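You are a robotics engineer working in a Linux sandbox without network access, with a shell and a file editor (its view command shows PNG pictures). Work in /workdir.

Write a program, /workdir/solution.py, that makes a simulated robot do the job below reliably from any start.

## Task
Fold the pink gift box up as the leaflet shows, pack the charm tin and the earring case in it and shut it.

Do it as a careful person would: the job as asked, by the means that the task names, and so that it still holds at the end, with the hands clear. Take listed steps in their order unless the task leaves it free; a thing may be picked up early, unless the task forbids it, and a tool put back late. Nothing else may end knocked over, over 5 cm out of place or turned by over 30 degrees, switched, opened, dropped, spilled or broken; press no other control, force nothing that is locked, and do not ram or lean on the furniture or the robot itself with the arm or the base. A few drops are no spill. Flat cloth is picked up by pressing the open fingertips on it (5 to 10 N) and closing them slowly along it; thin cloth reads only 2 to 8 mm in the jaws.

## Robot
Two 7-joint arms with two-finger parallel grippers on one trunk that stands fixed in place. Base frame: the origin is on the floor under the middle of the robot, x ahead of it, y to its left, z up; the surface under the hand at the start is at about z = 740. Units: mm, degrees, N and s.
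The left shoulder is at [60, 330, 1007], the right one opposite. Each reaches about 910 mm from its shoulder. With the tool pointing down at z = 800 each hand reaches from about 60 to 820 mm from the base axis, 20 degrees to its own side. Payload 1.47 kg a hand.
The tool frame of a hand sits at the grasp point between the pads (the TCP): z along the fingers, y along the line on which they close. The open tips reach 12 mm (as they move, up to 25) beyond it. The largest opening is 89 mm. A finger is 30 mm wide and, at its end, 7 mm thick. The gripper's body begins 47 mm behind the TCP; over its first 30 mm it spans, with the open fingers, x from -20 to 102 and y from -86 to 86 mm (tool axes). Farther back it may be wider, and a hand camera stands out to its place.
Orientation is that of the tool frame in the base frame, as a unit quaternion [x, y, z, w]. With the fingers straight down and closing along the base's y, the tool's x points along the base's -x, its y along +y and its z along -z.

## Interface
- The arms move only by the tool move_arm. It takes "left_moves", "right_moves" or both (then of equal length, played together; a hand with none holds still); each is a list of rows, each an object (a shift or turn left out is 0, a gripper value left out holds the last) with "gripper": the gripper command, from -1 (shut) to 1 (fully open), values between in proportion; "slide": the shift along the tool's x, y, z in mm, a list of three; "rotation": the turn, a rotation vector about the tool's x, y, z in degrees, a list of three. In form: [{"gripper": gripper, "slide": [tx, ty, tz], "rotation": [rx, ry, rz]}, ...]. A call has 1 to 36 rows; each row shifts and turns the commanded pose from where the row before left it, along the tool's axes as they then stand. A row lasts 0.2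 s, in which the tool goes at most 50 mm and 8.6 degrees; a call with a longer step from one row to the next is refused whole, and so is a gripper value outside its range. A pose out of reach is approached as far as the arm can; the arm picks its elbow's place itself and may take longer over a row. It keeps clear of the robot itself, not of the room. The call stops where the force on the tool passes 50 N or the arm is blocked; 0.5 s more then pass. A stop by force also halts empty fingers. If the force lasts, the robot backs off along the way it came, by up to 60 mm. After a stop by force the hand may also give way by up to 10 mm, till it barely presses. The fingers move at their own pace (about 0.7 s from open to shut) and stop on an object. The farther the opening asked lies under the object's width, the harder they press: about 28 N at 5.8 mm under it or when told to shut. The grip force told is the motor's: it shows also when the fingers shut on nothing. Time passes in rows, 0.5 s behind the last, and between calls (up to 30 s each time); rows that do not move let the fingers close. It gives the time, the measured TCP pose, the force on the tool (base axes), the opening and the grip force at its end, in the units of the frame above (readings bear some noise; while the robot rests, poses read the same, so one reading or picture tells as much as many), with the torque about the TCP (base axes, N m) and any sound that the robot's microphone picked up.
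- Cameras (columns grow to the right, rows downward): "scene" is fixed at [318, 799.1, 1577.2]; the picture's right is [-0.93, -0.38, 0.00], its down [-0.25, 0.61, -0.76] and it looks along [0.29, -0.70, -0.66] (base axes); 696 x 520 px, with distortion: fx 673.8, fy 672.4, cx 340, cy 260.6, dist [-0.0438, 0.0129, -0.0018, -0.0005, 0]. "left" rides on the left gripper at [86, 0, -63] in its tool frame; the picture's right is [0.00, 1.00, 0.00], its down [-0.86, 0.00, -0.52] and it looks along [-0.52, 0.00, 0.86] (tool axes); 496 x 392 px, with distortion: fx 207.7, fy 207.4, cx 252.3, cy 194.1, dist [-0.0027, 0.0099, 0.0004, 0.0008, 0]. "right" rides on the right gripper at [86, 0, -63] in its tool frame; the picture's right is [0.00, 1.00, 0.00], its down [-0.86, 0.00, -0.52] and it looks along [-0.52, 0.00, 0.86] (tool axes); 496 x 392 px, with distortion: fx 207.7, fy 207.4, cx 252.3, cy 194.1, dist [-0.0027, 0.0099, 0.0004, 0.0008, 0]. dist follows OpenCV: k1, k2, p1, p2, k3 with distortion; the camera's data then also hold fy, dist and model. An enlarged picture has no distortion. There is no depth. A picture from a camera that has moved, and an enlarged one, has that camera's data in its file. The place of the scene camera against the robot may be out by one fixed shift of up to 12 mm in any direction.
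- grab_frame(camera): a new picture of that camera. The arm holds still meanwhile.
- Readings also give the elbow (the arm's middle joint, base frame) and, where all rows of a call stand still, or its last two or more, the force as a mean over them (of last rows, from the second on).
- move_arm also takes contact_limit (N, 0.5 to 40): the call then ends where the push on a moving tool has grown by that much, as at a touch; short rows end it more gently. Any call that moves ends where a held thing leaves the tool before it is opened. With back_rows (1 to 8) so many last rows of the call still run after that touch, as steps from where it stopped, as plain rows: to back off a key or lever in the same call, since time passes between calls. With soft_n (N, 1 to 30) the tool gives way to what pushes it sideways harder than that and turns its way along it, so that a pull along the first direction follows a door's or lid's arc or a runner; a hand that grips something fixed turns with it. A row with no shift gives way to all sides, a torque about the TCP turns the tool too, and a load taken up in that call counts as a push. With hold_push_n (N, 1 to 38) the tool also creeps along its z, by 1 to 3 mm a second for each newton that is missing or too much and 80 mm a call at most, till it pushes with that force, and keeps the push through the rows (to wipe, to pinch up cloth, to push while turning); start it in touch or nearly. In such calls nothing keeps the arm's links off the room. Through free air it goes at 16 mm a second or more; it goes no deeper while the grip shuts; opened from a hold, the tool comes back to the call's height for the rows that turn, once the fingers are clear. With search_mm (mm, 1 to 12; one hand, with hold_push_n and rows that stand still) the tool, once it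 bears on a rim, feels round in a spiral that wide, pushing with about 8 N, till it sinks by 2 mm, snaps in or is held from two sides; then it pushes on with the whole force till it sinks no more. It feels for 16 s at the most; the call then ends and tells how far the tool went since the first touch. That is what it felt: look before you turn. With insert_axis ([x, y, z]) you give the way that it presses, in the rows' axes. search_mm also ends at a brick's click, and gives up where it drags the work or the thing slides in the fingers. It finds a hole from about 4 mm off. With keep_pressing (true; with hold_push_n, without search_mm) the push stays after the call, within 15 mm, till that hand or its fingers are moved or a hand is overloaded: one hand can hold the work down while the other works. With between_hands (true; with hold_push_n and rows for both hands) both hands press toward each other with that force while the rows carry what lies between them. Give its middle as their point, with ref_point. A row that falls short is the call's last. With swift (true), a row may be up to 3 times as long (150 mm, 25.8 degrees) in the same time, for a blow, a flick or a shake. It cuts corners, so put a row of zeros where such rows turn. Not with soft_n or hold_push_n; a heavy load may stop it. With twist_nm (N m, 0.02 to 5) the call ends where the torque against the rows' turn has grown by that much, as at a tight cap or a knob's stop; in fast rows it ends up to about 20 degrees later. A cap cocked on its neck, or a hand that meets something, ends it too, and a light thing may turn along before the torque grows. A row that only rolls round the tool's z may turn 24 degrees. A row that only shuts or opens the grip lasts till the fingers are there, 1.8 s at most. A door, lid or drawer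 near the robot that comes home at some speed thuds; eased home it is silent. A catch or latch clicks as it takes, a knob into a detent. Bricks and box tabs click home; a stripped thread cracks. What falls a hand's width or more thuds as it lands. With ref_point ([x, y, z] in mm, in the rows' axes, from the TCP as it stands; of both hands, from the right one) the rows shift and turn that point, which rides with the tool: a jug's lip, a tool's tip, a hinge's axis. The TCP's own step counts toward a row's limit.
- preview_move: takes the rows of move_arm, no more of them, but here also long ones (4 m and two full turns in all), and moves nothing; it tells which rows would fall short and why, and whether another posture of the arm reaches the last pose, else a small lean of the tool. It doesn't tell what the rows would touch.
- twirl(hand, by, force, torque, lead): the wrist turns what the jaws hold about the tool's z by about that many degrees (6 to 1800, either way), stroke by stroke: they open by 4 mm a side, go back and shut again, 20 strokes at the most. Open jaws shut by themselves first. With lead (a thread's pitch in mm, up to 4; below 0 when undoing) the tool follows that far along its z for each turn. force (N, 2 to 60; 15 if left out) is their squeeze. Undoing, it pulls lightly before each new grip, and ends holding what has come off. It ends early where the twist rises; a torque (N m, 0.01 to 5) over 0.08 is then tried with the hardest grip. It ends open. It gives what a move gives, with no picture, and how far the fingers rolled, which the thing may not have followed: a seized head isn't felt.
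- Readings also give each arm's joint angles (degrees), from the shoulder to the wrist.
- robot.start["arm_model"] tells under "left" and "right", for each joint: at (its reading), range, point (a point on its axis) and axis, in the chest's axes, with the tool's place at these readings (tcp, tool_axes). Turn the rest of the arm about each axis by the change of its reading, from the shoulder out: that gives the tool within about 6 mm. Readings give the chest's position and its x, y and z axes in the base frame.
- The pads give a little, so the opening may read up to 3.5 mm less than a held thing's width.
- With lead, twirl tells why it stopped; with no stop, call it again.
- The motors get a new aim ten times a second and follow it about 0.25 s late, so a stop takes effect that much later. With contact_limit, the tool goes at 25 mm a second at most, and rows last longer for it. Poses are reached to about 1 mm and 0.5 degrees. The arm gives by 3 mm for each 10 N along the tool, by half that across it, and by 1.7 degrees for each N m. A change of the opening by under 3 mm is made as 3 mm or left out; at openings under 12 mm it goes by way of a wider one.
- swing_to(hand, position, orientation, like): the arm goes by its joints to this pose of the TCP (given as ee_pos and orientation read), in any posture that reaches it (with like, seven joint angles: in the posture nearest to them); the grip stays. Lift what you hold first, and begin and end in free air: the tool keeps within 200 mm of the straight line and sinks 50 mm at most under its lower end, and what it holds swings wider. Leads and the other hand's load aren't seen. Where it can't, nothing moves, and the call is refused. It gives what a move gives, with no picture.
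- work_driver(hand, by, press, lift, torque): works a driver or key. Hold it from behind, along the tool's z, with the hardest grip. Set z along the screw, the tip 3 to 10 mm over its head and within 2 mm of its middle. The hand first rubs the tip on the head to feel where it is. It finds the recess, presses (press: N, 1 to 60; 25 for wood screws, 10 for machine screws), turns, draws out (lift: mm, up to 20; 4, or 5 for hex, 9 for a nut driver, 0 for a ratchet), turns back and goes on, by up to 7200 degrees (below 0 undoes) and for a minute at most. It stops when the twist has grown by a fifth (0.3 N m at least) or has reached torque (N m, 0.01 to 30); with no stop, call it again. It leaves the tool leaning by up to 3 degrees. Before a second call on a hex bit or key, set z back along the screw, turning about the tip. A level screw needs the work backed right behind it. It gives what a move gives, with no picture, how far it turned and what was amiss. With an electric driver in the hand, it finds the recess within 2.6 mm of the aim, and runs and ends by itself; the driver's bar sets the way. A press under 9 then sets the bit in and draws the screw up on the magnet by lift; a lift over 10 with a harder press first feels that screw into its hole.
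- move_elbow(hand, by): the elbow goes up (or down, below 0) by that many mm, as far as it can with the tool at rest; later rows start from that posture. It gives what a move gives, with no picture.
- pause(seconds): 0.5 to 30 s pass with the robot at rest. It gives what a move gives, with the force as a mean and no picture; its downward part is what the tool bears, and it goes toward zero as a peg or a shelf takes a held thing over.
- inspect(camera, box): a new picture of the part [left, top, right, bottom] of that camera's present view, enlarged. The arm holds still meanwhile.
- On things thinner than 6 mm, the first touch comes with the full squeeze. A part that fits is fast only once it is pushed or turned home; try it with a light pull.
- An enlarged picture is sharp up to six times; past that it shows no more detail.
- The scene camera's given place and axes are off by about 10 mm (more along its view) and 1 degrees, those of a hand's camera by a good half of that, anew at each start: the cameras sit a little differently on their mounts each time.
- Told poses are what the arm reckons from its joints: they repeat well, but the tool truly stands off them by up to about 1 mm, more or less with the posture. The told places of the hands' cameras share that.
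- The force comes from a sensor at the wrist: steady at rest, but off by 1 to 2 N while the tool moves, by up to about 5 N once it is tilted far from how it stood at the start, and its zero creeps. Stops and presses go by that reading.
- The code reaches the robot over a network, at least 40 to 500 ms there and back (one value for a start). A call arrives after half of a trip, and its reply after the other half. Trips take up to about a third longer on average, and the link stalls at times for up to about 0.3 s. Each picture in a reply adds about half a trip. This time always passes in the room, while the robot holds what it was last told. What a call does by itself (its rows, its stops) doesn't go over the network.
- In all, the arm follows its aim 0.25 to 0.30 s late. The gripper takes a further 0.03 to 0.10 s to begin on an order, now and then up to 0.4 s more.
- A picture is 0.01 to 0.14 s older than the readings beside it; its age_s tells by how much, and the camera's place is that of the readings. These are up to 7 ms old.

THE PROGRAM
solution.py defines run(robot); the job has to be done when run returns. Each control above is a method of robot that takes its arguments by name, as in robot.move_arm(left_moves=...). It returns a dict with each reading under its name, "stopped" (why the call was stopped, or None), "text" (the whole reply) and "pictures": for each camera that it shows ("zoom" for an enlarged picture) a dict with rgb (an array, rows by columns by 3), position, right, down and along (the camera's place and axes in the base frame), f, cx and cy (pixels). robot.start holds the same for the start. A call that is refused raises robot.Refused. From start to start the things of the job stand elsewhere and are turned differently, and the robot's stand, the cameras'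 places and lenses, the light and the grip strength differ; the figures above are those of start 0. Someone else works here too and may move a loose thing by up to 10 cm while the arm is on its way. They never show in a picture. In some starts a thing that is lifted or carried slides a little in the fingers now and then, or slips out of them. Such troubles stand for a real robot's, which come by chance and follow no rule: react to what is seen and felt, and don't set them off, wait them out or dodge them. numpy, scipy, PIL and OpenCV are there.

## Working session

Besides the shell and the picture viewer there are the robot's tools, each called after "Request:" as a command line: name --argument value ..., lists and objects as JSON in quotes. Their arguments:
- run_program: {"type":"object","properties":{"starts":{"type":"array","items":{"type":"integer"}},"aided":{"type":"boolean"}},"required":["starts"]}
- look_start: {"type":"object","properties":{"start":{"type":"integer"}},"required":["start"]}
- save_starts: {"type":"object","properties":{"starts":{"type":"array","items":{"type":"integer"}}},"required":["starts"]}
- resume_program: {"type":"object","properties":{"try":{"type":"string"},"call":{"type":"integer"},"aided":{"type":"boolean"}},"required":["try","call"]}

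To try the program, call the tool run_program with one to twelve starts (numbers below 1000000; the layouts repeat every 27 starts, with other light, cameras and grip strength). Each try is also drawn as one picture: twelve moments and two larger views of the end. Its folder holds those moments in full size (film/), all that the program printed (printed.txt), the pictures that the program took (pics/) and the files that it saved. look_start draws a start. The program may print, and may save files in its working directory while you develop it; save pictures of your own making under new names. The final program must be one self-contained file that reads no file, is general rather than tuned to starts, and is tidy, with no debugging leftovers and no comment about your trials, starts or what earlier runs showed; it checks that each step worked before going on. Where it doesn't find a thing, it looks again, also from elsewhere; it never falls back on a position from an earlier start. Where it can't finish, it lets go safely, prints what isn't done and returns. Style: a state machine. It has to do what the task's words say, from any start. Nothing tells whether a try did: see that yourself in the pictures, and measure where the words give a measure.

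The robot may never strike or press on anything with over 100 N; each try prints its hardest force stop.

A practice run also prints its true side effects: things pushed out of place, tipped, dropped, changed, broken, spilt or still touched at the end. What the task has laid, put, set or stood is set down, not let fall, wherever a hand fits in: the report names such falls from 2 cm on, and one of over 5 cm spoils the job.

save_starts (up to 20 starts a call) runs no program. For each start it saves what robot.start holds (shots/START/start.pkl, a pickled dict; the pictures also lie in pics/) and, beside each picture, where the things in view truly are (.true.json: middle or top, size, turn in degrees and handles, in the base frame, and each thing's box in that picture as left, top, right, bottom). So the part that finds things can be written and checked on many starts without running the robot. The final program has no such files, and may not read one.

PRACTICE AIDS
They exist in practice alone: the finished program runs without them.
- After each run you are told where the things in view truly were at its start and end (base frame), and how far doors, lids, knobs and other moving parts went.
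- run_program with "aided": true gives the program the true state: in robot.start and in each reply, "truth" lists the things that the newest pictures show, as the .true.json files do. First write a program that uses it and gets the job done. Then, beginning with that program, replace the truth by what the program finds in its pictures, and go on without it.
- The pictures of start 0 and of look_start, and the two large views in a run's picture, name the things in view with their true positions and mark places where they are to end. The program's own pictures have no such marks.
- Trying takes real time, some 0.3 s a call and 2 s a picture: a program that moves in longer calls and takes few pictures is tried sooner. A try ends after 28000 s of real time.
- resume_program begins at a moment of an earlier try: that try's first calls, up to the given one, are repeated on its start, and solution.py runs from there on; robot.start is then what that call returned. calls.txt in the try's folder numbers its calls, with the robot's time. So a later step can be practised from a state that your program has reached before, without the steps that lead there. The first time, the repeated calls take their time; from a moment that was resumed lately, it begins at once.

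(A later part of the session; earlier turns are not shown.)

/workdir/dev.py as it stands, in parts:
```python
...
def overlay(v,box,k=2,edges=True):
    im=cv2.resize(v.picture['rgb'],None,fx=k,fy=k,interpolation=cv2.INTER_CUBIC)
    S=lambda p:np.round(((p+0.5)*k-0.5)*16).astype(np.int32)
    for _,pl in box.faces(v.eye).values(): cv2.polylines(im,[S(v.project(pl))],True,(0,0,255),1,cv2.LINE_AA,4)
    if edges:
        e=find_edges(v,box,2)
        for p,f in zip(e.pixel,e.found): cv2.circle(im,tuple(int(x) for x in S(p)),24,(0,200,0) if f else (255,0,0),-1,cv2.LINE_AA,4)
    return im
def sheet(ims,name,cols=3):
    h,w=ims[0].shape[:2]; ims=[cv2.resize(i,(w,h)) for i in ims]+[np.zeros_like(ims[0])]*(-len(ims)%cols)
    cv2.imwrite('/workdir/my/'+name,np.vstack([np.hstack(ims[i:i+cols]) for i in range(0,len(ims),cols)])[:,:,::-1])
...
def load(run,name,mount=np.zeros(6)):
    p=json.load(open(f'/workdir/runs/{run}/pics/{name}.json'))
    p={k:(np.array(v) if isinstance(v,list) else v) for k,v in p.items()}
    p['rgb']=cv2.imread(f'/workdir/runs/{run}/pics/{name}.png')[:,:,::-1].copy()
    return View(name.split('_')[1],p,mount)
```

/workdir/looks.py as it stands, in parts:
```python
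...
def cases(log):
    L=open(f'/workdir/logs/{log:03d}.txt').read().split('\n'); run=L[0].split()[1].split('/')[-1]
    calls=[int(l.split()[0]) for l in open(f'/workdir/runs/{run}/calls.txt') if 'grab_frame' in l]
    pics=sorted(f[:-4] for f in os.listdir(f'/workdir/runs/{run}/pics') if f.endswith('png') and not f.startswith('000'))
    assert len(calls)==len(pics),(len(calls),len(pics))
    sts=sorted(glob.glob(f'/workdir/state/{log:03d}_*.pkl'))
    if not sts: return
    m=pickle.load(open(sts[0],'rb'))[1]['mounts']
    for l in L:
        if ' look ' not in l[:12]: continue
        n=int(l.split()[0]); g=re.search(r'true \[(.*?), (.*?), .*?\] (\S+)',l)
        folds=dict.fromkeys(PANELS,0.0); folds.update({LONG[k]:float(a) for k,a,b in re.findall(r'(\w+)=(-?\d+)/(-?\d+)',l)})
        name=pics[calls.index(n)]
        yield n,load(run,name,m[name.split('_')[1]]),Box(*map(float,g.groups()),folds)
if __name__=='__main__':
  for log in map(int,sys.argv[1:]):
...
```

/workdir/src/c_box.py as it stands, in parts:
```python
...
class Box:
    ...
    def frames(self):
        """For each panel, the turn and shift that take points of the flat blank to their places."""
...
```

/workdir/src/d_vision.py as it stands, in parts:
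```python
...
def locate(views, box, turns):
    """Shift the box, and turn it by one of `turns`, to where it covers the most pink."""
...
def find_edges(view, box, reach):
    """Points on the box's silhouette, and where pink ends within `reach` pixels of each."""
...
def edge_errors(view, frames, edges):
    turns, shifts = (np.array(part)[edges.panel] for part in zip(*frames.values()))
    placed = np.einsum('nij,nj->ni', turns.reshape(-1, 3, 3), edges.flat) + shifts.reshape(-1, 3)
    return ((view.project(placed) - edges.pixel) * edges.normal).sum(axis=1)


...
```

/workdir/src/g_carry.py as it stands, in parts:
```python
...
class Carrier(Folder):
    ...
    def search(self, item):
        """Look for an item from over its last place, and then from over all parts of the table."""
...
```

```bash
cd /workdir; cat > t9.py <<'E'
exec(open('/workdir/looks.py').read().split("if __name__")[0])
log=int(sys.argv[1]); L=open(f'logs/{log:03d}.txt').read().split('\n'); run=L[0].split()[1].split('/')[-1]
pics=sorted(f[:-4] for f in os.listdir(f'runs/{run}/pics') if f.endswith('png') and not f.startswith('000'))[:9]
pics=[p for p in pics if 'scene' not in p]
g=re.search(r'true \[(.*?), (.*?), .*?\] (\S+)',L[1]); true=Box(*map(float,g.groups()))
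V=[load(run,p) for p in pics]
m={c:np.zeros(6) for c in HANDS}; b=locate(V[2:],true,np.arange(0,360,4)); print('loc',b.x-true.x,b.y-true.y,b.yaw-true.yaw)
for reaches in((14,10,5,3,2),(3,2,2)):
    b,sh=fit(V,b,mounts=m,reaches=reaches); print(round(b.x-true.x,1),round(b.y-true.y,1),round(b.yaw-true.yaw,1),round(sh,2),m)
    for p,v in zip(pics,V):
        e=find_edges(v,b,3); r=edge_errors(v,b.frames(),e)[e.found]; bb,s=fit([v],b)
        print(' ',p,len(e.found),e.found.sum(),'rms %.2f mean %.2f'%(np.sqrt((r**2).mean()),r.mean()),'%.1f %.1f %.1f'%(bb.x-b.x,bb.y-b.y,bb.yaw-b.yaw))
sheet([overlay(v,b,1) for v in V],'cal12.png',4)
E
python t9.py 38
```

```text
loc -4.0 -5.0 0.0
-1.3 0.2 -0.3 0.99 {'left': array([ 0.06, -0.02,  0.12,  0.  ,  0.22,  2.21]), 'right': array([ 0.03, -0.48, -0.29, -0.94, -0.29,  8.88])}
  004_left 7 7 rms 0.06 mean 0.02 -1.1 -1.1 -0.6
  005_right 70 70 rms 0.58 mean 0.39 1.6 0.1 -0.1
  008_left 0 0 rms nan mean nan 0.0 0.0 0.0
  011_left 2 2 rms 0.07 mean 0.03 -0.9 -0.4 0.0
  014_left 0 0 rms nan mean nan 0.0 0.0 0.0
  018_right 102 102 rms 0.35 mean 0.01 -0.2 -0.1 0.0
  020_right 94 94 rms 0.30 mean -0.01 0.0 -0.0 0.0
  023_right 156 156 rms 0.13 mean 0.01 0.1 -0.0 0.0
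-1.3 0.2 -0.3 0.99 {'left': array([ 0.06, -0.02,  0.12,  0.  ,  0.24,  2.27]), 'right': array([ 0.04, -0.49, -0.27, -0.94, -0.19,  8.79])}
  004_left 7 7 rms 0.06 mean 0.02 -1.0 -1.0 -0.6
  005_right 70 70 rms 0.63 mean 0.42 1.8 0.0 -0.1
  008_left 0 0 rms nan mean nan 0.0 0.0 0.0
  011_left 2 2 rms 0.07 mean 0.02 -0.9 -0.4 0.0
  014_left 0 0 rms nan mean nan 0.0 0.0 0.0
  018_right 102 102 rms 0.35 mean 0.01 -0.2 -0.1 0.0
  020_right 93 93 rms 0.29 mean -0.02 0.1 -0.1 -0.0
  023_right 157 157 rms 0.20 mean -0.01 0.1 0.0 0.0/workdir/t9.py:12: RuntimeWarning: Mean of empty slice.
  print(' ',p,len(e.found),e.found.sum(),'rms %.2f mean %.2f'%(np.sqrt((r**2).mean()),r.mean()),'%.1f %.1f %.1f'%(bb.x-b.x,bb.y-b.y,bb.yaw-b.yaw))
numpy/_core/_methods.py:144: RuntimeWarning: invalid value encountered in scalar divide
  ret = ret.dtype.type(ret / rcount)
```

```bash
cd /workdir; ls; wc -l src/*.py; cat solution.py; cat src/a_head.py src/b_arms.py
```

```text
__pycache__
data
dev.py
devrun.py
estat.py
exp_roll.py
jl
jstat.py
kin.py
lg
lib.py
logs
looks.py
mont.py
my
pic.py
pics
rect.py
runs
shots
sm
solution.py
src
start0
state
steps.py
sub.py
t1.py
t2.py
t3.py
t4.py
t5.py
t6.py
t7.py
t8.py
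t9.py
   67 src/a_head.py
  172 src/b_arms.py
   97 src/c_box.py
  260 src/d_vision.py
  127 src/e_bench.py
  298 src/f_fold.py
  157 src/g_carry.py
  342 src/h_job.py
 1520 total
exec(open('/workdir/devrun.py').read())
INJ={10:{'pinch_inner_wall':2},11:{'bend_wall_top':1},13:{'bend_wall_top':2},15:{'pinch_inner_wall':1},16:{'tuck_flap':1},17:{'tuck_flap':4},18:{'crease_back_wall':2,'sweep_ear':2},19:{'lift_lid_by_flap':3}}
def run(robot): devrun(robot,inject=INJ,watch=['raise_curled_wall'])
"""Fold the pink gift box, pack the charm tin and the earring case, and shut it.

The job is a state machine (class Job). Each state looks at the box with a hand camera, does one
step of the leaflet, and checks the result before it names the next state.

Box frame: origin under the middle of the base, +x to the right side wall, +y to the lid, z up.
Units are mm, degrees and N.
"""
import re
from collections import Counter, namedtuple
from itertools import product

import cv2
import numpy as np
from scipy.spatial.transform import Rotation

X, Y, Z = np.eye(3)
TABLE = 740.0
LEFT, RIGHT = 'left', 'right'
HANDS = (LEFT, RIGHT)
OTHER = {LEFT: RIGHT, RIGHT: LEFT}
SHOULDER = {LEFT: np.array([60.0, 330.0, 1007.0]), RIGHT: np.array([60.0, -330.0, 1007.0])}
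OUTWARD = {LEFT: Y, RIGHT: -Y}


class Trouble(Exception):
    """A step did not go as it should."""


# ---------------------------------------------------------------------------------- geometry

def unit(v):
    return np.asarray(v, float) / np.linalg.norm(v)


def cos_sin(angle):
    return np.array([np.cos(np.radians(angle)), np.sin(np.radians(angle))])


def turn_about(axis, angle):
    return Rotation.from_rotvec(unit(axis) * np.radians(angle)).as_matrix()


def turn_z(angle):
    c, s = cos_sin(angle)
    return np.array([[c, -s, 0], [s, c, 0], [0, 0, 1]])


def wrap(angle):
    return (angle + 180) % 360 - 180


def bearing(v):
    return np.degrees(np.arctan2(v[1], v[0]))


def level(v):
    return np.array([v[0], v[1], 0.0])


def downward(camera, lean=(0, 0)):
    """Tool axes: fingers down, camera toward `camera`, hand leaning by `lean` (degrees in x, y)."""
    x = unit(level(camera))
    axes = np.column_stack([x, np.cross(-Z, x), -Z])
    angle = np.hypot(lean[0], lean[1])
    return turn_about(np.cross(Z, level(lean)), angle) @ axes if angle else axes


# -------------------------------------------------------------------------------------- arms

SHUT, WIDE = 0.0, 88.7
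WRIST_BEHIND_TCP, FULL_REACH = 247.0, 700.0
Pose = namedtuple('Pose', 'p axes opening', defaults=(None, None, None))
STILL = [Pose()]


def finger_reach(opening):
    """How far the fingertips stand beyond the TCP."""
    return np.interp(opening, [0, 20, 40, 60, 75, WIDE], [24.5, 25.2, 23.9, 20.8, 16.9, 12])


def wrist_distance(hand, pose):
    return np.linalg.norm(pose.p - pose.axes[:, 2] * WRIST_BEHIND_TCP - SHOULDER[hand])


def elbow_up_joints(model, chest, pose):
    """Joint angles for a pose, with the elbow over the line from the shoulder to the wrist."""
    at, limits = np.radians(model['at']), np.radians(model['range'])
    points, axes = np.array(model['point']) + chest, np.array(model['axis'])

    def forward(q):
        turn, shift, joints = np.eye(3), np.zeros(3), []
        for point, axis, change in zip(points, axes, q - at):
            joints.append((turn @ point + shift, turn @ axis))
            own = Rotation.from_rotvec(axis * change).as_matrix()
            shift, turn = shift + turn @ (point - own @ point), turn @ own
        return turn @ (model['tcp'] + chest) + shift, turn @ np.array(model['tool_axes']).T, joints

    heading = np.radians(bearing(pose.p - points[0])) * axes[0][2]
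    q = np.array([heading, 0.3, 0, 1.8, 0, 1.1, 0])
    for _ in range(100):
        p, tool, joints = forward(q)
        error = np.r_[(pose.p - p) / 300, Rotation.from_matrix(pose.axes @ tool.T).as_rotvec()]
        slope = np.array([np.r_[np.cross(axis, p - point) / 300, axis] for point, axis in joints]).T
        slope[:, 2] = 0
        change = slope.T @ np.linalg.solve(slope @ slope.T + 1e-4 * np.eye(6), error)
        q = np.clip(q + change / max(1, np.abs(change).max() / 0.4), *limits.T)
    return np.degrees(q).tolist()


class Arms:
    """Moves the hands through poses in the base frame and keeps the newest readings."""

    def __init__(self, robot):
        self.robot = robot
        self.reading = robot.start
        self.aim = {hand: self.pose(hand) for hand in HANDS}
        self.clicks = 0

    def pose(self, hand):
        axes = Rotation.from_quat(self.reading[hand + '_orientation']).as_matrix()
        return Pose(np.array(self.reading[hand + '_ee_pos'], float), axes)

    def width(self, hand):
        return self.reading[hand + '_width']

    def grips(self, hand):
        return self.width(hand) > 1 and self.reading[hand + '_gripper_force'] > 5

    def force(self, hand):
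        return np.array(self.reading.get(hand + '_mean force', self.reading[hand + '_ft_force']))

    def tip(self, hand):
        p, axes, _ = self.pose(hand)
        return p + axes[:, 2] * finger_reach(self.width(hand))

    def settle(self, hand):
        """Take the measured pose for the commanded one; the hand must bear no load."""
        self.aim[hand] = self.pose(hand)

    def _call(self, control, **arguments):
        self.reading = getattr(self.robot, control)(**arguments)
        for heard in re.findall(r'heard:.*', self.reading['text']):
            self.clicks += heard.count('click')
        return self.reading

    def _interpolate(self, paths, step, turn_step):
        """Each hand's poses row by row, with no row longer than `step` and `turn_step`."""
        rows = {hand: [self.aim[hand]] for hand in paths}
        for i in range(max(map(len, paths.values()))):
            legs, count = {}, 1
            for hand, path in paths.items():
                start, goal = rows[hand][-1], path[min(i, len(path) - 1)]
                shift = np.zeros(3) if goal.p is None else goal.p - start.p
                end_axes = start.axes if goal.axes is None else goal.axes
                turn = Rotation.from_matrix(start.axes.T @ end_axes).as_rotvec()
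                legs[hand] = start, shift, turn, goal.opening
                count = max(count, np.linalg.norm(shift) / step, np.degrees(np.linalg.norm(turn)) / turn_step)
            for hand, (start, shift, turn, opening) in legs.items():
                for part in np.linspace(0, 1, int(np.ceil(count)) + 1)[1:]:
                    axes = start.axes @ Rotation.from_rotvec(turn * part).as_matrix()
                    rows[hand].append(Pose(start.p + shift * part, axes, opening))
        return rows

    @staticmethod
    def _row(start, end):
        row = {'slide': (start.axes.T @ (end.p - start.p)).tolist(),
               'rotation': Rotation.from_matrix(start.axes.T @ end.axes).as_rotvec(degrees=True).tolist()}
        if end.opening is not None:
            row['gripper'] = float(np.clip(2 * end.opening / WIDE - 1, -1, 1))
        return row

    def move_both(self, paths, step=40, turn=8, touch=None, carrying=False):
        """Follow the paths. False if a touch of `touch` N, or the loss of a load, ended them."""
        rows = self._interpolate(paths, step, turn)
        options = {'contact_limit': touch} if touch else {}
        while (count := min(36, len(next(iter(rows.values()))) - 1)) > 0:
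            moves = {hand + '_moves': [self._row(*poses[i:i + 2]) for i in range(count)]
                     for hand, poses in rows.items()}
            reply = self._call('move_arm', **moves, **options)
            stop, short = reply['stopped'], 'out of reach' in reply['text']
            if not stop and not short:
                rows = {hand: poses[count:] for hand, poses in rows.items()}
                self.aim.update({hand: Pose(*poses[0][:2]) for hand, poses in rows.items()})
                continue
            idle = {hand: [aim] for hand, aim in self.aim.items() if hand not in rows}
            for hand in HANDS if stop else rows:
                self.settle(hand)
            if short:
                raise Trouble('a pose is out of reach')
            if 'left the tool' in stop and not carrying:
                done = re.search(r'row (\d+)', stop)
                done = int(done.group(1)) if done else count
                rest = {hand: poses[done:] for hand, poses in rows.items()}
                return self.move_both({**idle, **rest}, step, turn, touch)
            if 'left the tool' in stop or (touch and 'passed its limit' not in stop):
                return False
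            raise Trouble('the arm was stopped: ' + stop)
        return True

    def move(self, hand, path, **options):
        return self.move_both({hand: path}, **options)

    def shift(self, hand, by, **options):
        return self.move(hand, [Pose(self.aim[hand].p + by)] + STILL * 2, **options)

    def grip(self, hand, opening):
        return self.move(hand, [Pose(opening=opening)] * 3)

    def travel(self, hand, goal, height, down=False):
        """Go up, across with the fingertips at least `height` over the table, and down if asked."""
        def lifted(pose):
            tip = pose.p + pose.axes[:, 2] * finger_reach(SHUT)
            p = pose.p + Z * max(0, TABLE + height - tip[2])
            too_far = wrist_distance(hand, Pose(p, pose.axes)) - max(FULL_REACH, wrist_distance(hand, pose))
            return p + unit(level(SHOULDER[hand] - p)) * max(0, too_far)

        def roll(pose):
            return wrap(bearing(pose.axes[:, 0]) - bearing(pose.p - SHOULDER[hand]))

        start = self.aim[hand]
        path = [Pose(lifted(start))]
        turn = roll(goal) - roll(start)
        if abs(turn) > 120:
            path.append(Pose((lifted(start) + lifted(goal)) / 2, turn_z(turn / 2) @ start.axes))
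        path.append(goal._replace(p=lifted(goal)))
        self.move(hand, path + ([goal] if down else []) + STILL)

    def swing(self, hand, goal, like=None):
        """Go by the joints to a pose in free air, in the elbow-up posture unless `like` gives another."""
        start = self.robot.start
        like = like or elbow_up_joints(start['arm_model'][hand], np.array(start['chest position']), goal)
        reply = self._call('swing_to', hand=hand, position=goal.p.tolist(), like=like,
                           orientation=Rotation.from_matrix(goal.axes).as_quat().tolist())
        self.settle(hand)
        if reply['stopped']:
            raise Trouble('the arm was stopped: ' + reply['stopped'])
```

```bash
cd /workdir; cat src/c_box.py src/d_vision.py
```

```text
# ----------------------------------------------------------------------------------- the box

CARD = 2.7
HALF_WIDTH, HALF_DEPTH, WALL = 81.45, 66.5, 51.15
EAR_HINGE, WALL_TOP, INNER_WALL, LID, FLAP = 63.15, 6.75, 49.6, 122.95, 43.5
WING_HINGE, WING_MIDDLE, TAB = 77.05, 194.0, 45.0
SIDE = {RIGHT: 1, LEFT: -1}
Panel = namedtuple('Panel', 'parent hinge outward outline')


def _panels():
    """The panels of the flat blank, each after the one that it is hinged to."""
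    def both_halves(*corners):
        return np.array(corners + tuple((-x, y) for x, y in corners[::-1]), float)

    front, back = -HALF_DEPTH - WALL, HALF_DEPTH + WALL
    inner, flap = front - WALL_TOP, back + LID
    panels = {
        'base': Panel(None, X, X, both_halves((80.1, -HALF_DEPTH), (80.1, HALF_DEPTH))),
        'front wall': Panel('base', -Y * HALF_DEPTH, -Y, both_halves((82.8, front - 1), (82.8, -HALF_DEPTH))),
        'wall top': Panel('front wall', Y * front, -Y, both_halves((79, inner), (79, front))),
        'inner wall': Panel('wall top', Y * inner, -Y, both_halves(
            (27, -174), (29, -177), (61, -177), (63, -174), (75.5, -174), (79, inner))),
        'back wall': Panel('base', Y * HALF_DEPTH, Y, both_halves((HALF_WIDTH, HALF_DEPTH), (HALF_WIDTH, back))),
        'lid': Panel('back wall', Y * back, Y, both_halves((75.7, back), (75.7, flap))),
        'flap': Panel('lid', Y * flap, Y, both_halves((72.5, flap), (61, flap + FLAP)))}
    side = np.array([(HALF_WIDTH, -64), (132.7, -64), (132.7, 64), (HALF_WIDTH, 64)])
    ears = {end: np.array([(84.7, EAR_HINGE), (131, EAR_HINGE), (131, tip - 19.5), (121, tip), (84.7, tip)]) * (1, y)
            for end, y, tip in (('front', -1, 123.5), ('back', 1, 121.8))}
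    wing = np.array([(WING_HINGE, 123.5), (85, 125.5), (94, 131), (103.5, 141.5), (109.5, 151), (120.2, 171.3),
                     (120.2, 217.5), (WING_HINGE, 234.5)])
    for name, x in SIDE.items():
        panels[name + ' side'] = Panel('base', X * x * HALF_WIDTH, X * x, side * (x, 1))
        panels[name + ' wing'] = Panel('lid', X * x * WING_HINGE, X * x, wing * (x, 1))
        for end, y in (('front', -1), ('back', 1)):
            panels[f'{name} {end} ear'] = Panel(name + ' side', Y * y * EAR_HINGE, Y * y, ears[end] * (x, 1))
    return panels


PANELS = _panels()


class Box:
    """Where the box stands and how far each of its panels is folded."""

    def __init__(self, x, y, yaw, folds=None):
        self.x, self.y, self.yaw = x, y, yaw
        self.folds = dict(folds or dict.fromkeys(PANELS, 0.0))
        self.origin, self.axes = np.array([x, y, TABLE]), turn_z(yaw)

    def moved(self, dx=0, dy=0, turn=0):
        return Box(self.x + dx, self.y + dy, wrap(self.yaw + turn), self.folds)

    def folded(self, folds):
        return Box(self.x, self.y, self.yaw, {**self.folds, **folds})

    def is_near(self, other, shift, turn):
        return np.linalg.norm(self.origin - other.origin) < shift and abs(wrap(self.yaw - other.yaw)) < turn

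    def lid_rise(self):
        """The angle at which the lid's end stands over the back wall's hinge."""
        wall = self.folds['back wall']
        return bearing(WALL * cos_sin(wall) + LID * cos_sin(wall + self.folds['lid']))

    def place(self, points):
        return self.origin + np.asarray(points, float) @ self.axes.T

    def local(self, points):
        return (np.asarray(points, float) - self.origin) @ self.axes

    def pose(self, tip, axes, opening=SHUT):
        """The tool's pose with its fingertips at `tip`; both are given in the box frame."""
        axes = self.axes @ axes
        return Pose(self.place(tip) - axes[:, 2] * finger_reach(opening), axes, opening)

    def frames(self):
        """For each panel, the turn and shift that take points of the flat blank to their places."""
        frames = {None: (self.axes, self.origin)}
        for name, panel in PANELS.items():
            turn, shift = frames[panel.parent]
            own = turn_about((panel.outward[1], -panel.outward[0], 0), self.folds[name])
            hinge = panel.hinge + Z * CARD / 2
            frames[name] = turn @ own, shift + turn @ (hinge - own @ hinge)
        del frames[None]
        return frames

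    def faces(self, eye):
        """For each panel, the corners of the face that is turned toward `eye`, flat and in place."""
        faces = {}
        for name, (turn, shift) in self.frames().items():
            outline = PANELS[name].outline
            inner_face = (eye - shift) @ turn[:, 2] > CARD / 2
            flat = np.column_stack([outline, np.full(len(outline), CARD * inner_face)])
            faces[name] = flat, flat @ turn.T + shift
        return faces


# ------------------------------------------------------------------------------------ vision

MAP_CORNER, MAP_SIZE, MAP_STEP = np.array([0.0, -760.0]), (380, 290), 4.0
FAR_LIMIT = 1010.0
PINK = 0.09


class View:
    """A picture in colours relative to the table's, with the camera that took it."""

    def __init__(self, camera, picture, mount=np.zeros(6)):
        self.camera, self.picture = camera, picture
        self.remount(mount)
        rgb = picture['rgb'].astype(np.float32)
        self.shape = rgb.shape[:2]
        xs, ys = np.meshgrid(np.arange(420, 800, 6.0), np.arange(-480, 450, 6.0))
        seen = self.sample(rgb, self.project(np.stack([xs, ys, xs * 0 + TABLE], -1))).reshape(-1, 3)
        seen = seen[seen[:, 1] > 0]
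        low, high = np.percentile(seen[:, 1], [75, 95]) if len(seen) else (0, 0)
        white = np.median(seen[(seen[:, 1] >= low) & (seen[:, 1] <= high)], axis=0) if len(seen) else 255
        self.colour = rgb / np.float32(white)
        red, green, blue = np.moveaxis(self.colour, -1, 0)
        self.pink = red - green
        self.lit = (self.colour.max(axis=-1) > 0.3).astype(np.float32)
        is_pink = (self.pink > PINK * np.maximum(red, 0.6) * 1.5) & (blue < red) & (blue > 0.75 * green)
        self.evidence = np.where(is_pink, 1, -self.lit).astype(np.float32)

    def remount(self, mount):
        """Correct the told camera by a turn (degrees) and a shift in its own axes."""
        told = np.column_stack([self.picture[axis] for axis in ('right', 'down', 'along')])
        self.axes = told @ Rotation.from_rotvec(np.radians(mount[:3])).as_matrix()
        self.eye = self.picture['position'] + told @ mount[3:]

    def project(self, points):
        """Pixels of points in the base frame; those far out of view land outside the picture."""
        local = (points - self.eye) @ self.axes
        x, y = (np.clip(local[..., i] / np.maximum(local[..., 2], 1), -1.9, 1.9) for i in (0, 1))
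        k1, k2, p1, p2, k3 = self.picture.get('dist', (0,) * 5)
        r2 = x * x + y * y
        gain = np.maximum(1 + r2 * (k1 + r2 * (k2 + r2 * k3)), 0.8)
        u = x * gain + 2 * p1 * x * y + p2 * (r2 + 2 * x * x)
        v = y * gain + 2 * p2 * x * y + p1 * (r2 + 2 * y * y)
        f = self.picture['f']
        return np.stack([self.picture['cx'] + f * u, self.picture['cy'] + self.picture.get('fy', f) * v], -1)

    def rays(self, pixels):
        f = self.picture['f']
        lens = np.array([[f, 0, self.picture['cx']], [0, self.picture.get('fy', f), self.picture['cy']], [0, 0, 1]])
        ideal = cv2.undistortPoints(pixels.astype(float), lens, np.array(self.picture.get('dist', (0.0,) * 5)))
        return cv2.convertPointsToHomogeneous(ideal)[:, 0] @ self.axes.T

    @staticmethod
    def sample(image, pixels):
        return cv2.remap(image, pixels.astype(np.float32), None, cv2.INTER_LINEAR)

    def silhouette(self, polygons):
        mask = np.zeros(self.shape, np.uint8)
        for corners in polygons:
            cv2.fillPoly(mask, [np.round(self.project(corners) * 16).astype(np.int32)], 1, shift=4)
        return mask

    def agreement(self, box):
        """Pink pixels less other pixels within the box's silhouette."""
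        mask = self.silhouette(placed for _, placed in box.faces(self.eye).values())
        return self.evidence[mask > 0].sum()


def map_points(height):
    """The points of a grid over the table; rows run along x and columns along y."""
    columns, rows = np.meshgrid(np.arange(MAP_SIZE[0]), np.arange(MAP_SIZE[1]))
    return np.stack([MAP_CORNER[0] + rows * MAP_STEP, MAP_CORNER[1] + columns * MAP_STEP,
                     np.full(rows.shape, TABLE + height)], -1)


def locate(views, box, turns):
    """Shift the box, and turn it by one of `turns`, to where it covers the most pink."""
    grid = map_points(CARD)
    seen = np.clip(sum(view.sample(view.evidence, view.project(grid)) for view in views), -1, 1)
    seen[grid[..., 0] > FAR_LIMIT] = 0
    half, eye, best = 76, views[0].eye, (-np.inf, box)
    seen = np.pad(seen, half)
    for turn in turns:
        shadow = np.zeros((2 * half + 1,) * 2, np.float32)
        for _, placed in box.moved(turn=turn).faces(eye).values():
            cast = eye + (placed - eye) * ((TABLE + CARD - eye[2]) / (placed[:, 2:] - eye[2]))
            cells = (cast - box.origin)[:, 1::-1] / MAP_STEP + half
            cv2.fillPoly(shadow, [np.round(cells * 16).astype(np.int32)], 1, shift=4)
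        _, score, _, (column, row) = cv2.minMaxLoc(cv2.matchTemplate(seen, shadow, cv2.TM_CCORR))
        if score / shadow.sum() > best[0]:
            x, y, _ = grid[row, column]
            best = score / shadow.sum(), box.moved(x - box.x, y - box.y, turn)
    return best[1]


Edges = namedtuple('Edges', 'panel flat pixel normal found')


def find_edges(view, box, reach):
    """Points on the box's silhouette, and where pink ends within `reach` pixels of each."""
    faces = box.faces(view.eye)
    panel, flat, pixel, normal = [], [], [], []
    for index, (corners, placed) in enumerate(faces.values()):
        outline = view.project(placed)
        sense = np.sign(cv2.contourArea(outline.astype(np.float32), oriented=True))
        for i in range(len(corners)):
            along = outline[i] - outline[i - 1]
            count = int((np.linalg.norm(along) - 3) / 4)
            for part in (np.arange(count) + 1) / (count + 1):
                panel.append(index)
                flat.append(corners[i - 1] + (corners[i] - corners[i - 1]) * part)
                pixel.append(placed[i - 1] + (placed[i] - placed[i - 1]) * part)
                normal.append(sense * unit([along[1], -along[0]]))
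    panel, flat, normal = np.array(panel, int), np.reshape(flat, (-1, 3)), np.reshape(normal, (-1, 2))
    pixel = view.project(np.reshape(pixel, (-1, 3)))
    if not len(pixel):
        return Edges(panel, flat, pixel, normal, panel > 0)

    def across(image, offsets, start=pixel):
        return view.sample(image, start[:, None] + normal[:, None] * np.reshape(offsets, (1, -1, 1)))

    covered = view.silhouette(placed for _, placed in faces.values())
    free = ~across(covered, [2.5, 4, 6]).any(axis=1) & across(covered, [-1.5, -3]).all(axis=1)
    steps = np.arange(-reach, reach + 0.1, 0.5)
    inside, outside = across(view.pink, steps - 2), across(view.pink, steps + 2)
    drop = np.where((outside < 0.45 * inside) & (across(view.lit, steps + 4) > 0.9), inside - outside, 0)
    best = (drop * (1 - 0.3 * np.abs(steps) / reach)).argmax(axis=1)
    edge = pixel + normal * steps[best][:, None]
    near = np.arange(-2.75, 2.8, 0.5)
    for _ in range(2):
        slope = np.maximum(across(view.pink, near - 0.5, edge) - across(view.pink, near + 0.5, edge), 0) ** 2
        edge = edge + normal * (slope @ near / (slope.sum(axis=1) + 1e-9))[:, None]
    found = drop.max(axis=1) > PINK
    keep = free & (found | (across(view.lit, [-3, 4]).min(axis=1) > 0.9))
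    return Edges(panel[keep], flat[keep], edge[keep], normal[keep], found[keep])


def edge_errors(view, frames, edges):
    turns, shifts = (np.array(part)[edges.panel] for part in zip(*frames.values()))
    placed = np.einsum('nij,nj->ni', turns.reshape(-1, 3, 3), edges.flat) + shifts.reshape(-1, 3)
    return ((view.project(placed) - edges.pixel) * edges.normal).sum(axis=1)


def fit(views, box, free=(), mounts=None, reaches=(10, 5, 3, 2)):
    """Fit the box's place, the folds named in `free` and any camera `mounts` to the edges seen.

    Gives the box and the share of its visible silhouette that lies on an edge."""
    cameras = sorted({view.camera for view in views}) if mounts is not None else []
    spread = np.array([30.0] * 3 + [8.0] * len(free) + [0.7, 0.7, 0.7, 5, 5, 10] * len(cameras))
    values = np.concatenate([np.zeros(3 + len(free))] + [mounts[camera] for camera in cameras])

    def apply(values):
        for camera, mount in zip(cameras, values[3 + len(free):].reshape(-1, 6)):
            mounts[camera] = mount.copy()
        for view in views if cameras else ():
            view.remount(mounts[view.camera])
        return box.moved(*values[:3]).folded({n: box.folds[n] + v for n, v in zip(free, values[3:])})

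    def errors(values):
        frames = apply(values).frames()
        return np.concatenate([edge_errors(view, frames, seen) for view, seen in zip(views, edges)])

    for reach in reaches:
        edges = [find_edges(view, apply(values), reach) for view in views]
        found = np.concatenate([seen.found for seen in edges])
        for _ in range(3):
            error = errors(values)
            slope = np.array([errors(values + nudge) - error for nudge in np.eye(len(values)) * 0.01]).T / 0.01
            weighted = slope.T * found / (1 + (error / (0.25 * reach)) ** 2) ** 2
            values = values - np.linalg.solve(weighted @ slope + np.diag(spread ** -2),
                                              weighted @ error + values / spread ** 2)
    on_edge = found & (np.abs(errors(values)) < 1.5)
    return apply(values), on_edge.sum() / max(len(on_edge), 40)


def read_folds(view, box, names):
    """The box with the named folds as suits the picture; where several angles do, those expected."""
    def merit(folds):
        return view.agreement(box.folded(folds)) - 1.5 * sum(abs(folds[n] - box.folds[n]) for n in folds)

    for name in (name for name in PANELS if name in names):
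        chain = [n for n in (PANELS[name].parent, name) if n in names]
        step = 5 * len(chain)
        angles = product(*(np.arange((box.folds[n] + 2) % step - 2, 121, step) for n in chain))
        box = box.folded(max((dict(zip(chain, pair)) for pair in angles), key=merit))
    return box


def table_edge(views):
    """The x of the table's near edge, where its even colour first changes toward the robot."""
    xs, ys = np.meshgrid(np.arange(500, 240, -2.0), np.arange(-400, 400, 4.0), indexing='ij')
    changes = []
    for view in views:
        pixels = view.project(np.stack([xs, ys, xs * 0 + TABLE], -1))
        colour = view.sample(view.colour, pixels)
        plain = (view.sample(view.evidence, pixels) < -0.99) & (np.ptp(colour, axis=-1) < 0.25)
        change = np.abs(np.log((colour[4:] + 0.02) / (colour[:-4] + 0.02))).max(axis=-1)
        changes.append(np.ma.masked_array(change, ~(plain[4:] & plain[:-4])))
    changes = np.ma.concatenate(changes, axis=1)
    change = np.ma.median(changes, axis=1).filled(0) * (changes.count(axis=1) > 25)
    first = np.argmax(change > max(0.4 * change.max(), 0.04))
    if change[first] <= 0.04:
        raise Trouble("the table's edge is not to be seen")
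    return xs[first + np.argmax(change[first:first + 5]) + 2, 0]


def purple(red, green, blue):
    return (blue - green > 0.17 * blue + 0.03) & (red > green) & (blue > red)


def gold(red, green, blue):
    return (green - blue > 0.25 * green + 0.02) & (red > green)


def teal(red, green, blue):
    return (green - red > 0.25 * green + 0.02) & (blue > red)


ITEM_HEIGHT = 17.0
Item = namedtuple('Item', 'name length width faces')  # faces: a colour, and how far down the sides it goes
TIN = Item('charm tin', 50, 50, ((purple, 7), (gold, 10)))
CASE = Item('earring case', 70, 46, ((teal, 12),))
Sighting = namedtuple('Sighting', 'p heading misfit')


def find_item(view, item, floor=0):
    """The middle of the item's foot and the heading of its length, or None if it is not in view."""
    colours = np.moveaxis(cv2.resize(view.colour, None, fx=2, fy=2), -1, 0)
    top, best = TABLE + floor + ITEM_HEIGHT, None
    for has_colour, depth in item.faces:
        mask = cv2.morphologyEx(has_colour(*colours).astype(np.uint8), cv2.MORPH_CLOSE, np.ones((5, 5)))
        for contour in cv2.findContours(mask, cv2.RETR_EXTERNAL, cv2.CHAIN_APPROX_SIMPLE)[0]:
            rays = view.rays(contour / 2 - 0.25)
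            if cv2.contourArea(contour) < 240 or rays[:, 2].max() > -0.2:
                continue
            hull = cv2.convexHull(np.float32(view.eye + rays * (top - view.eye[2]) / rays[:, 2:])[:, :2].copy())
            parallax = (view.eye[:2] - hull.mean(axis=0)) * depth / (view.eye[2] - top + depth)
            area, face = cv2.intersectConvexConvex(hull, np.float32(hull - parallax))
            if area <= 0:
                continue
            (x, y), size, heading = cv2.minAreaRect(face)
            misfit = abs(max(size) - item.length) + abs(min(size) - item.width)
            if 250 < x < 850 and abs(y) < 620 and misfit < (best.misfit if best else 25):
                best = Sighting(np.array([x, y, TABLE + floor]), heading + 90 * (size[1] > size[0]), misfit)
    return best


def find_in_hand(view, item, tool):
    """How far a held item's middle has slid along the tool's x, from where its two ends are seen."""
    has_colour, depth = item.faces[0]
    xs, ys = np.meshgrid(np.arange(-80, 70, 0.5), (-3, 0, 3))
    points = tool.p + np.stack([xs, ys, 0 * xs], -1) @ tool.axes.T
    covered = xs[0, has_colour(*np.moveaxis(view.sample(view.colour, view.project(points)), -1, 0)).all(axis=0)]
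    if len(covered) < 20:
        return 0
    x, _, z = (view.eye - tool.p) @ tool.axes
    far, near = (covered[[0, -1]] - x) / z
    drop = (item.length + near * depth) / (far - near)
    return x - far * drop + item.length / 2 if 2 < drop + z < 26 else 0
```

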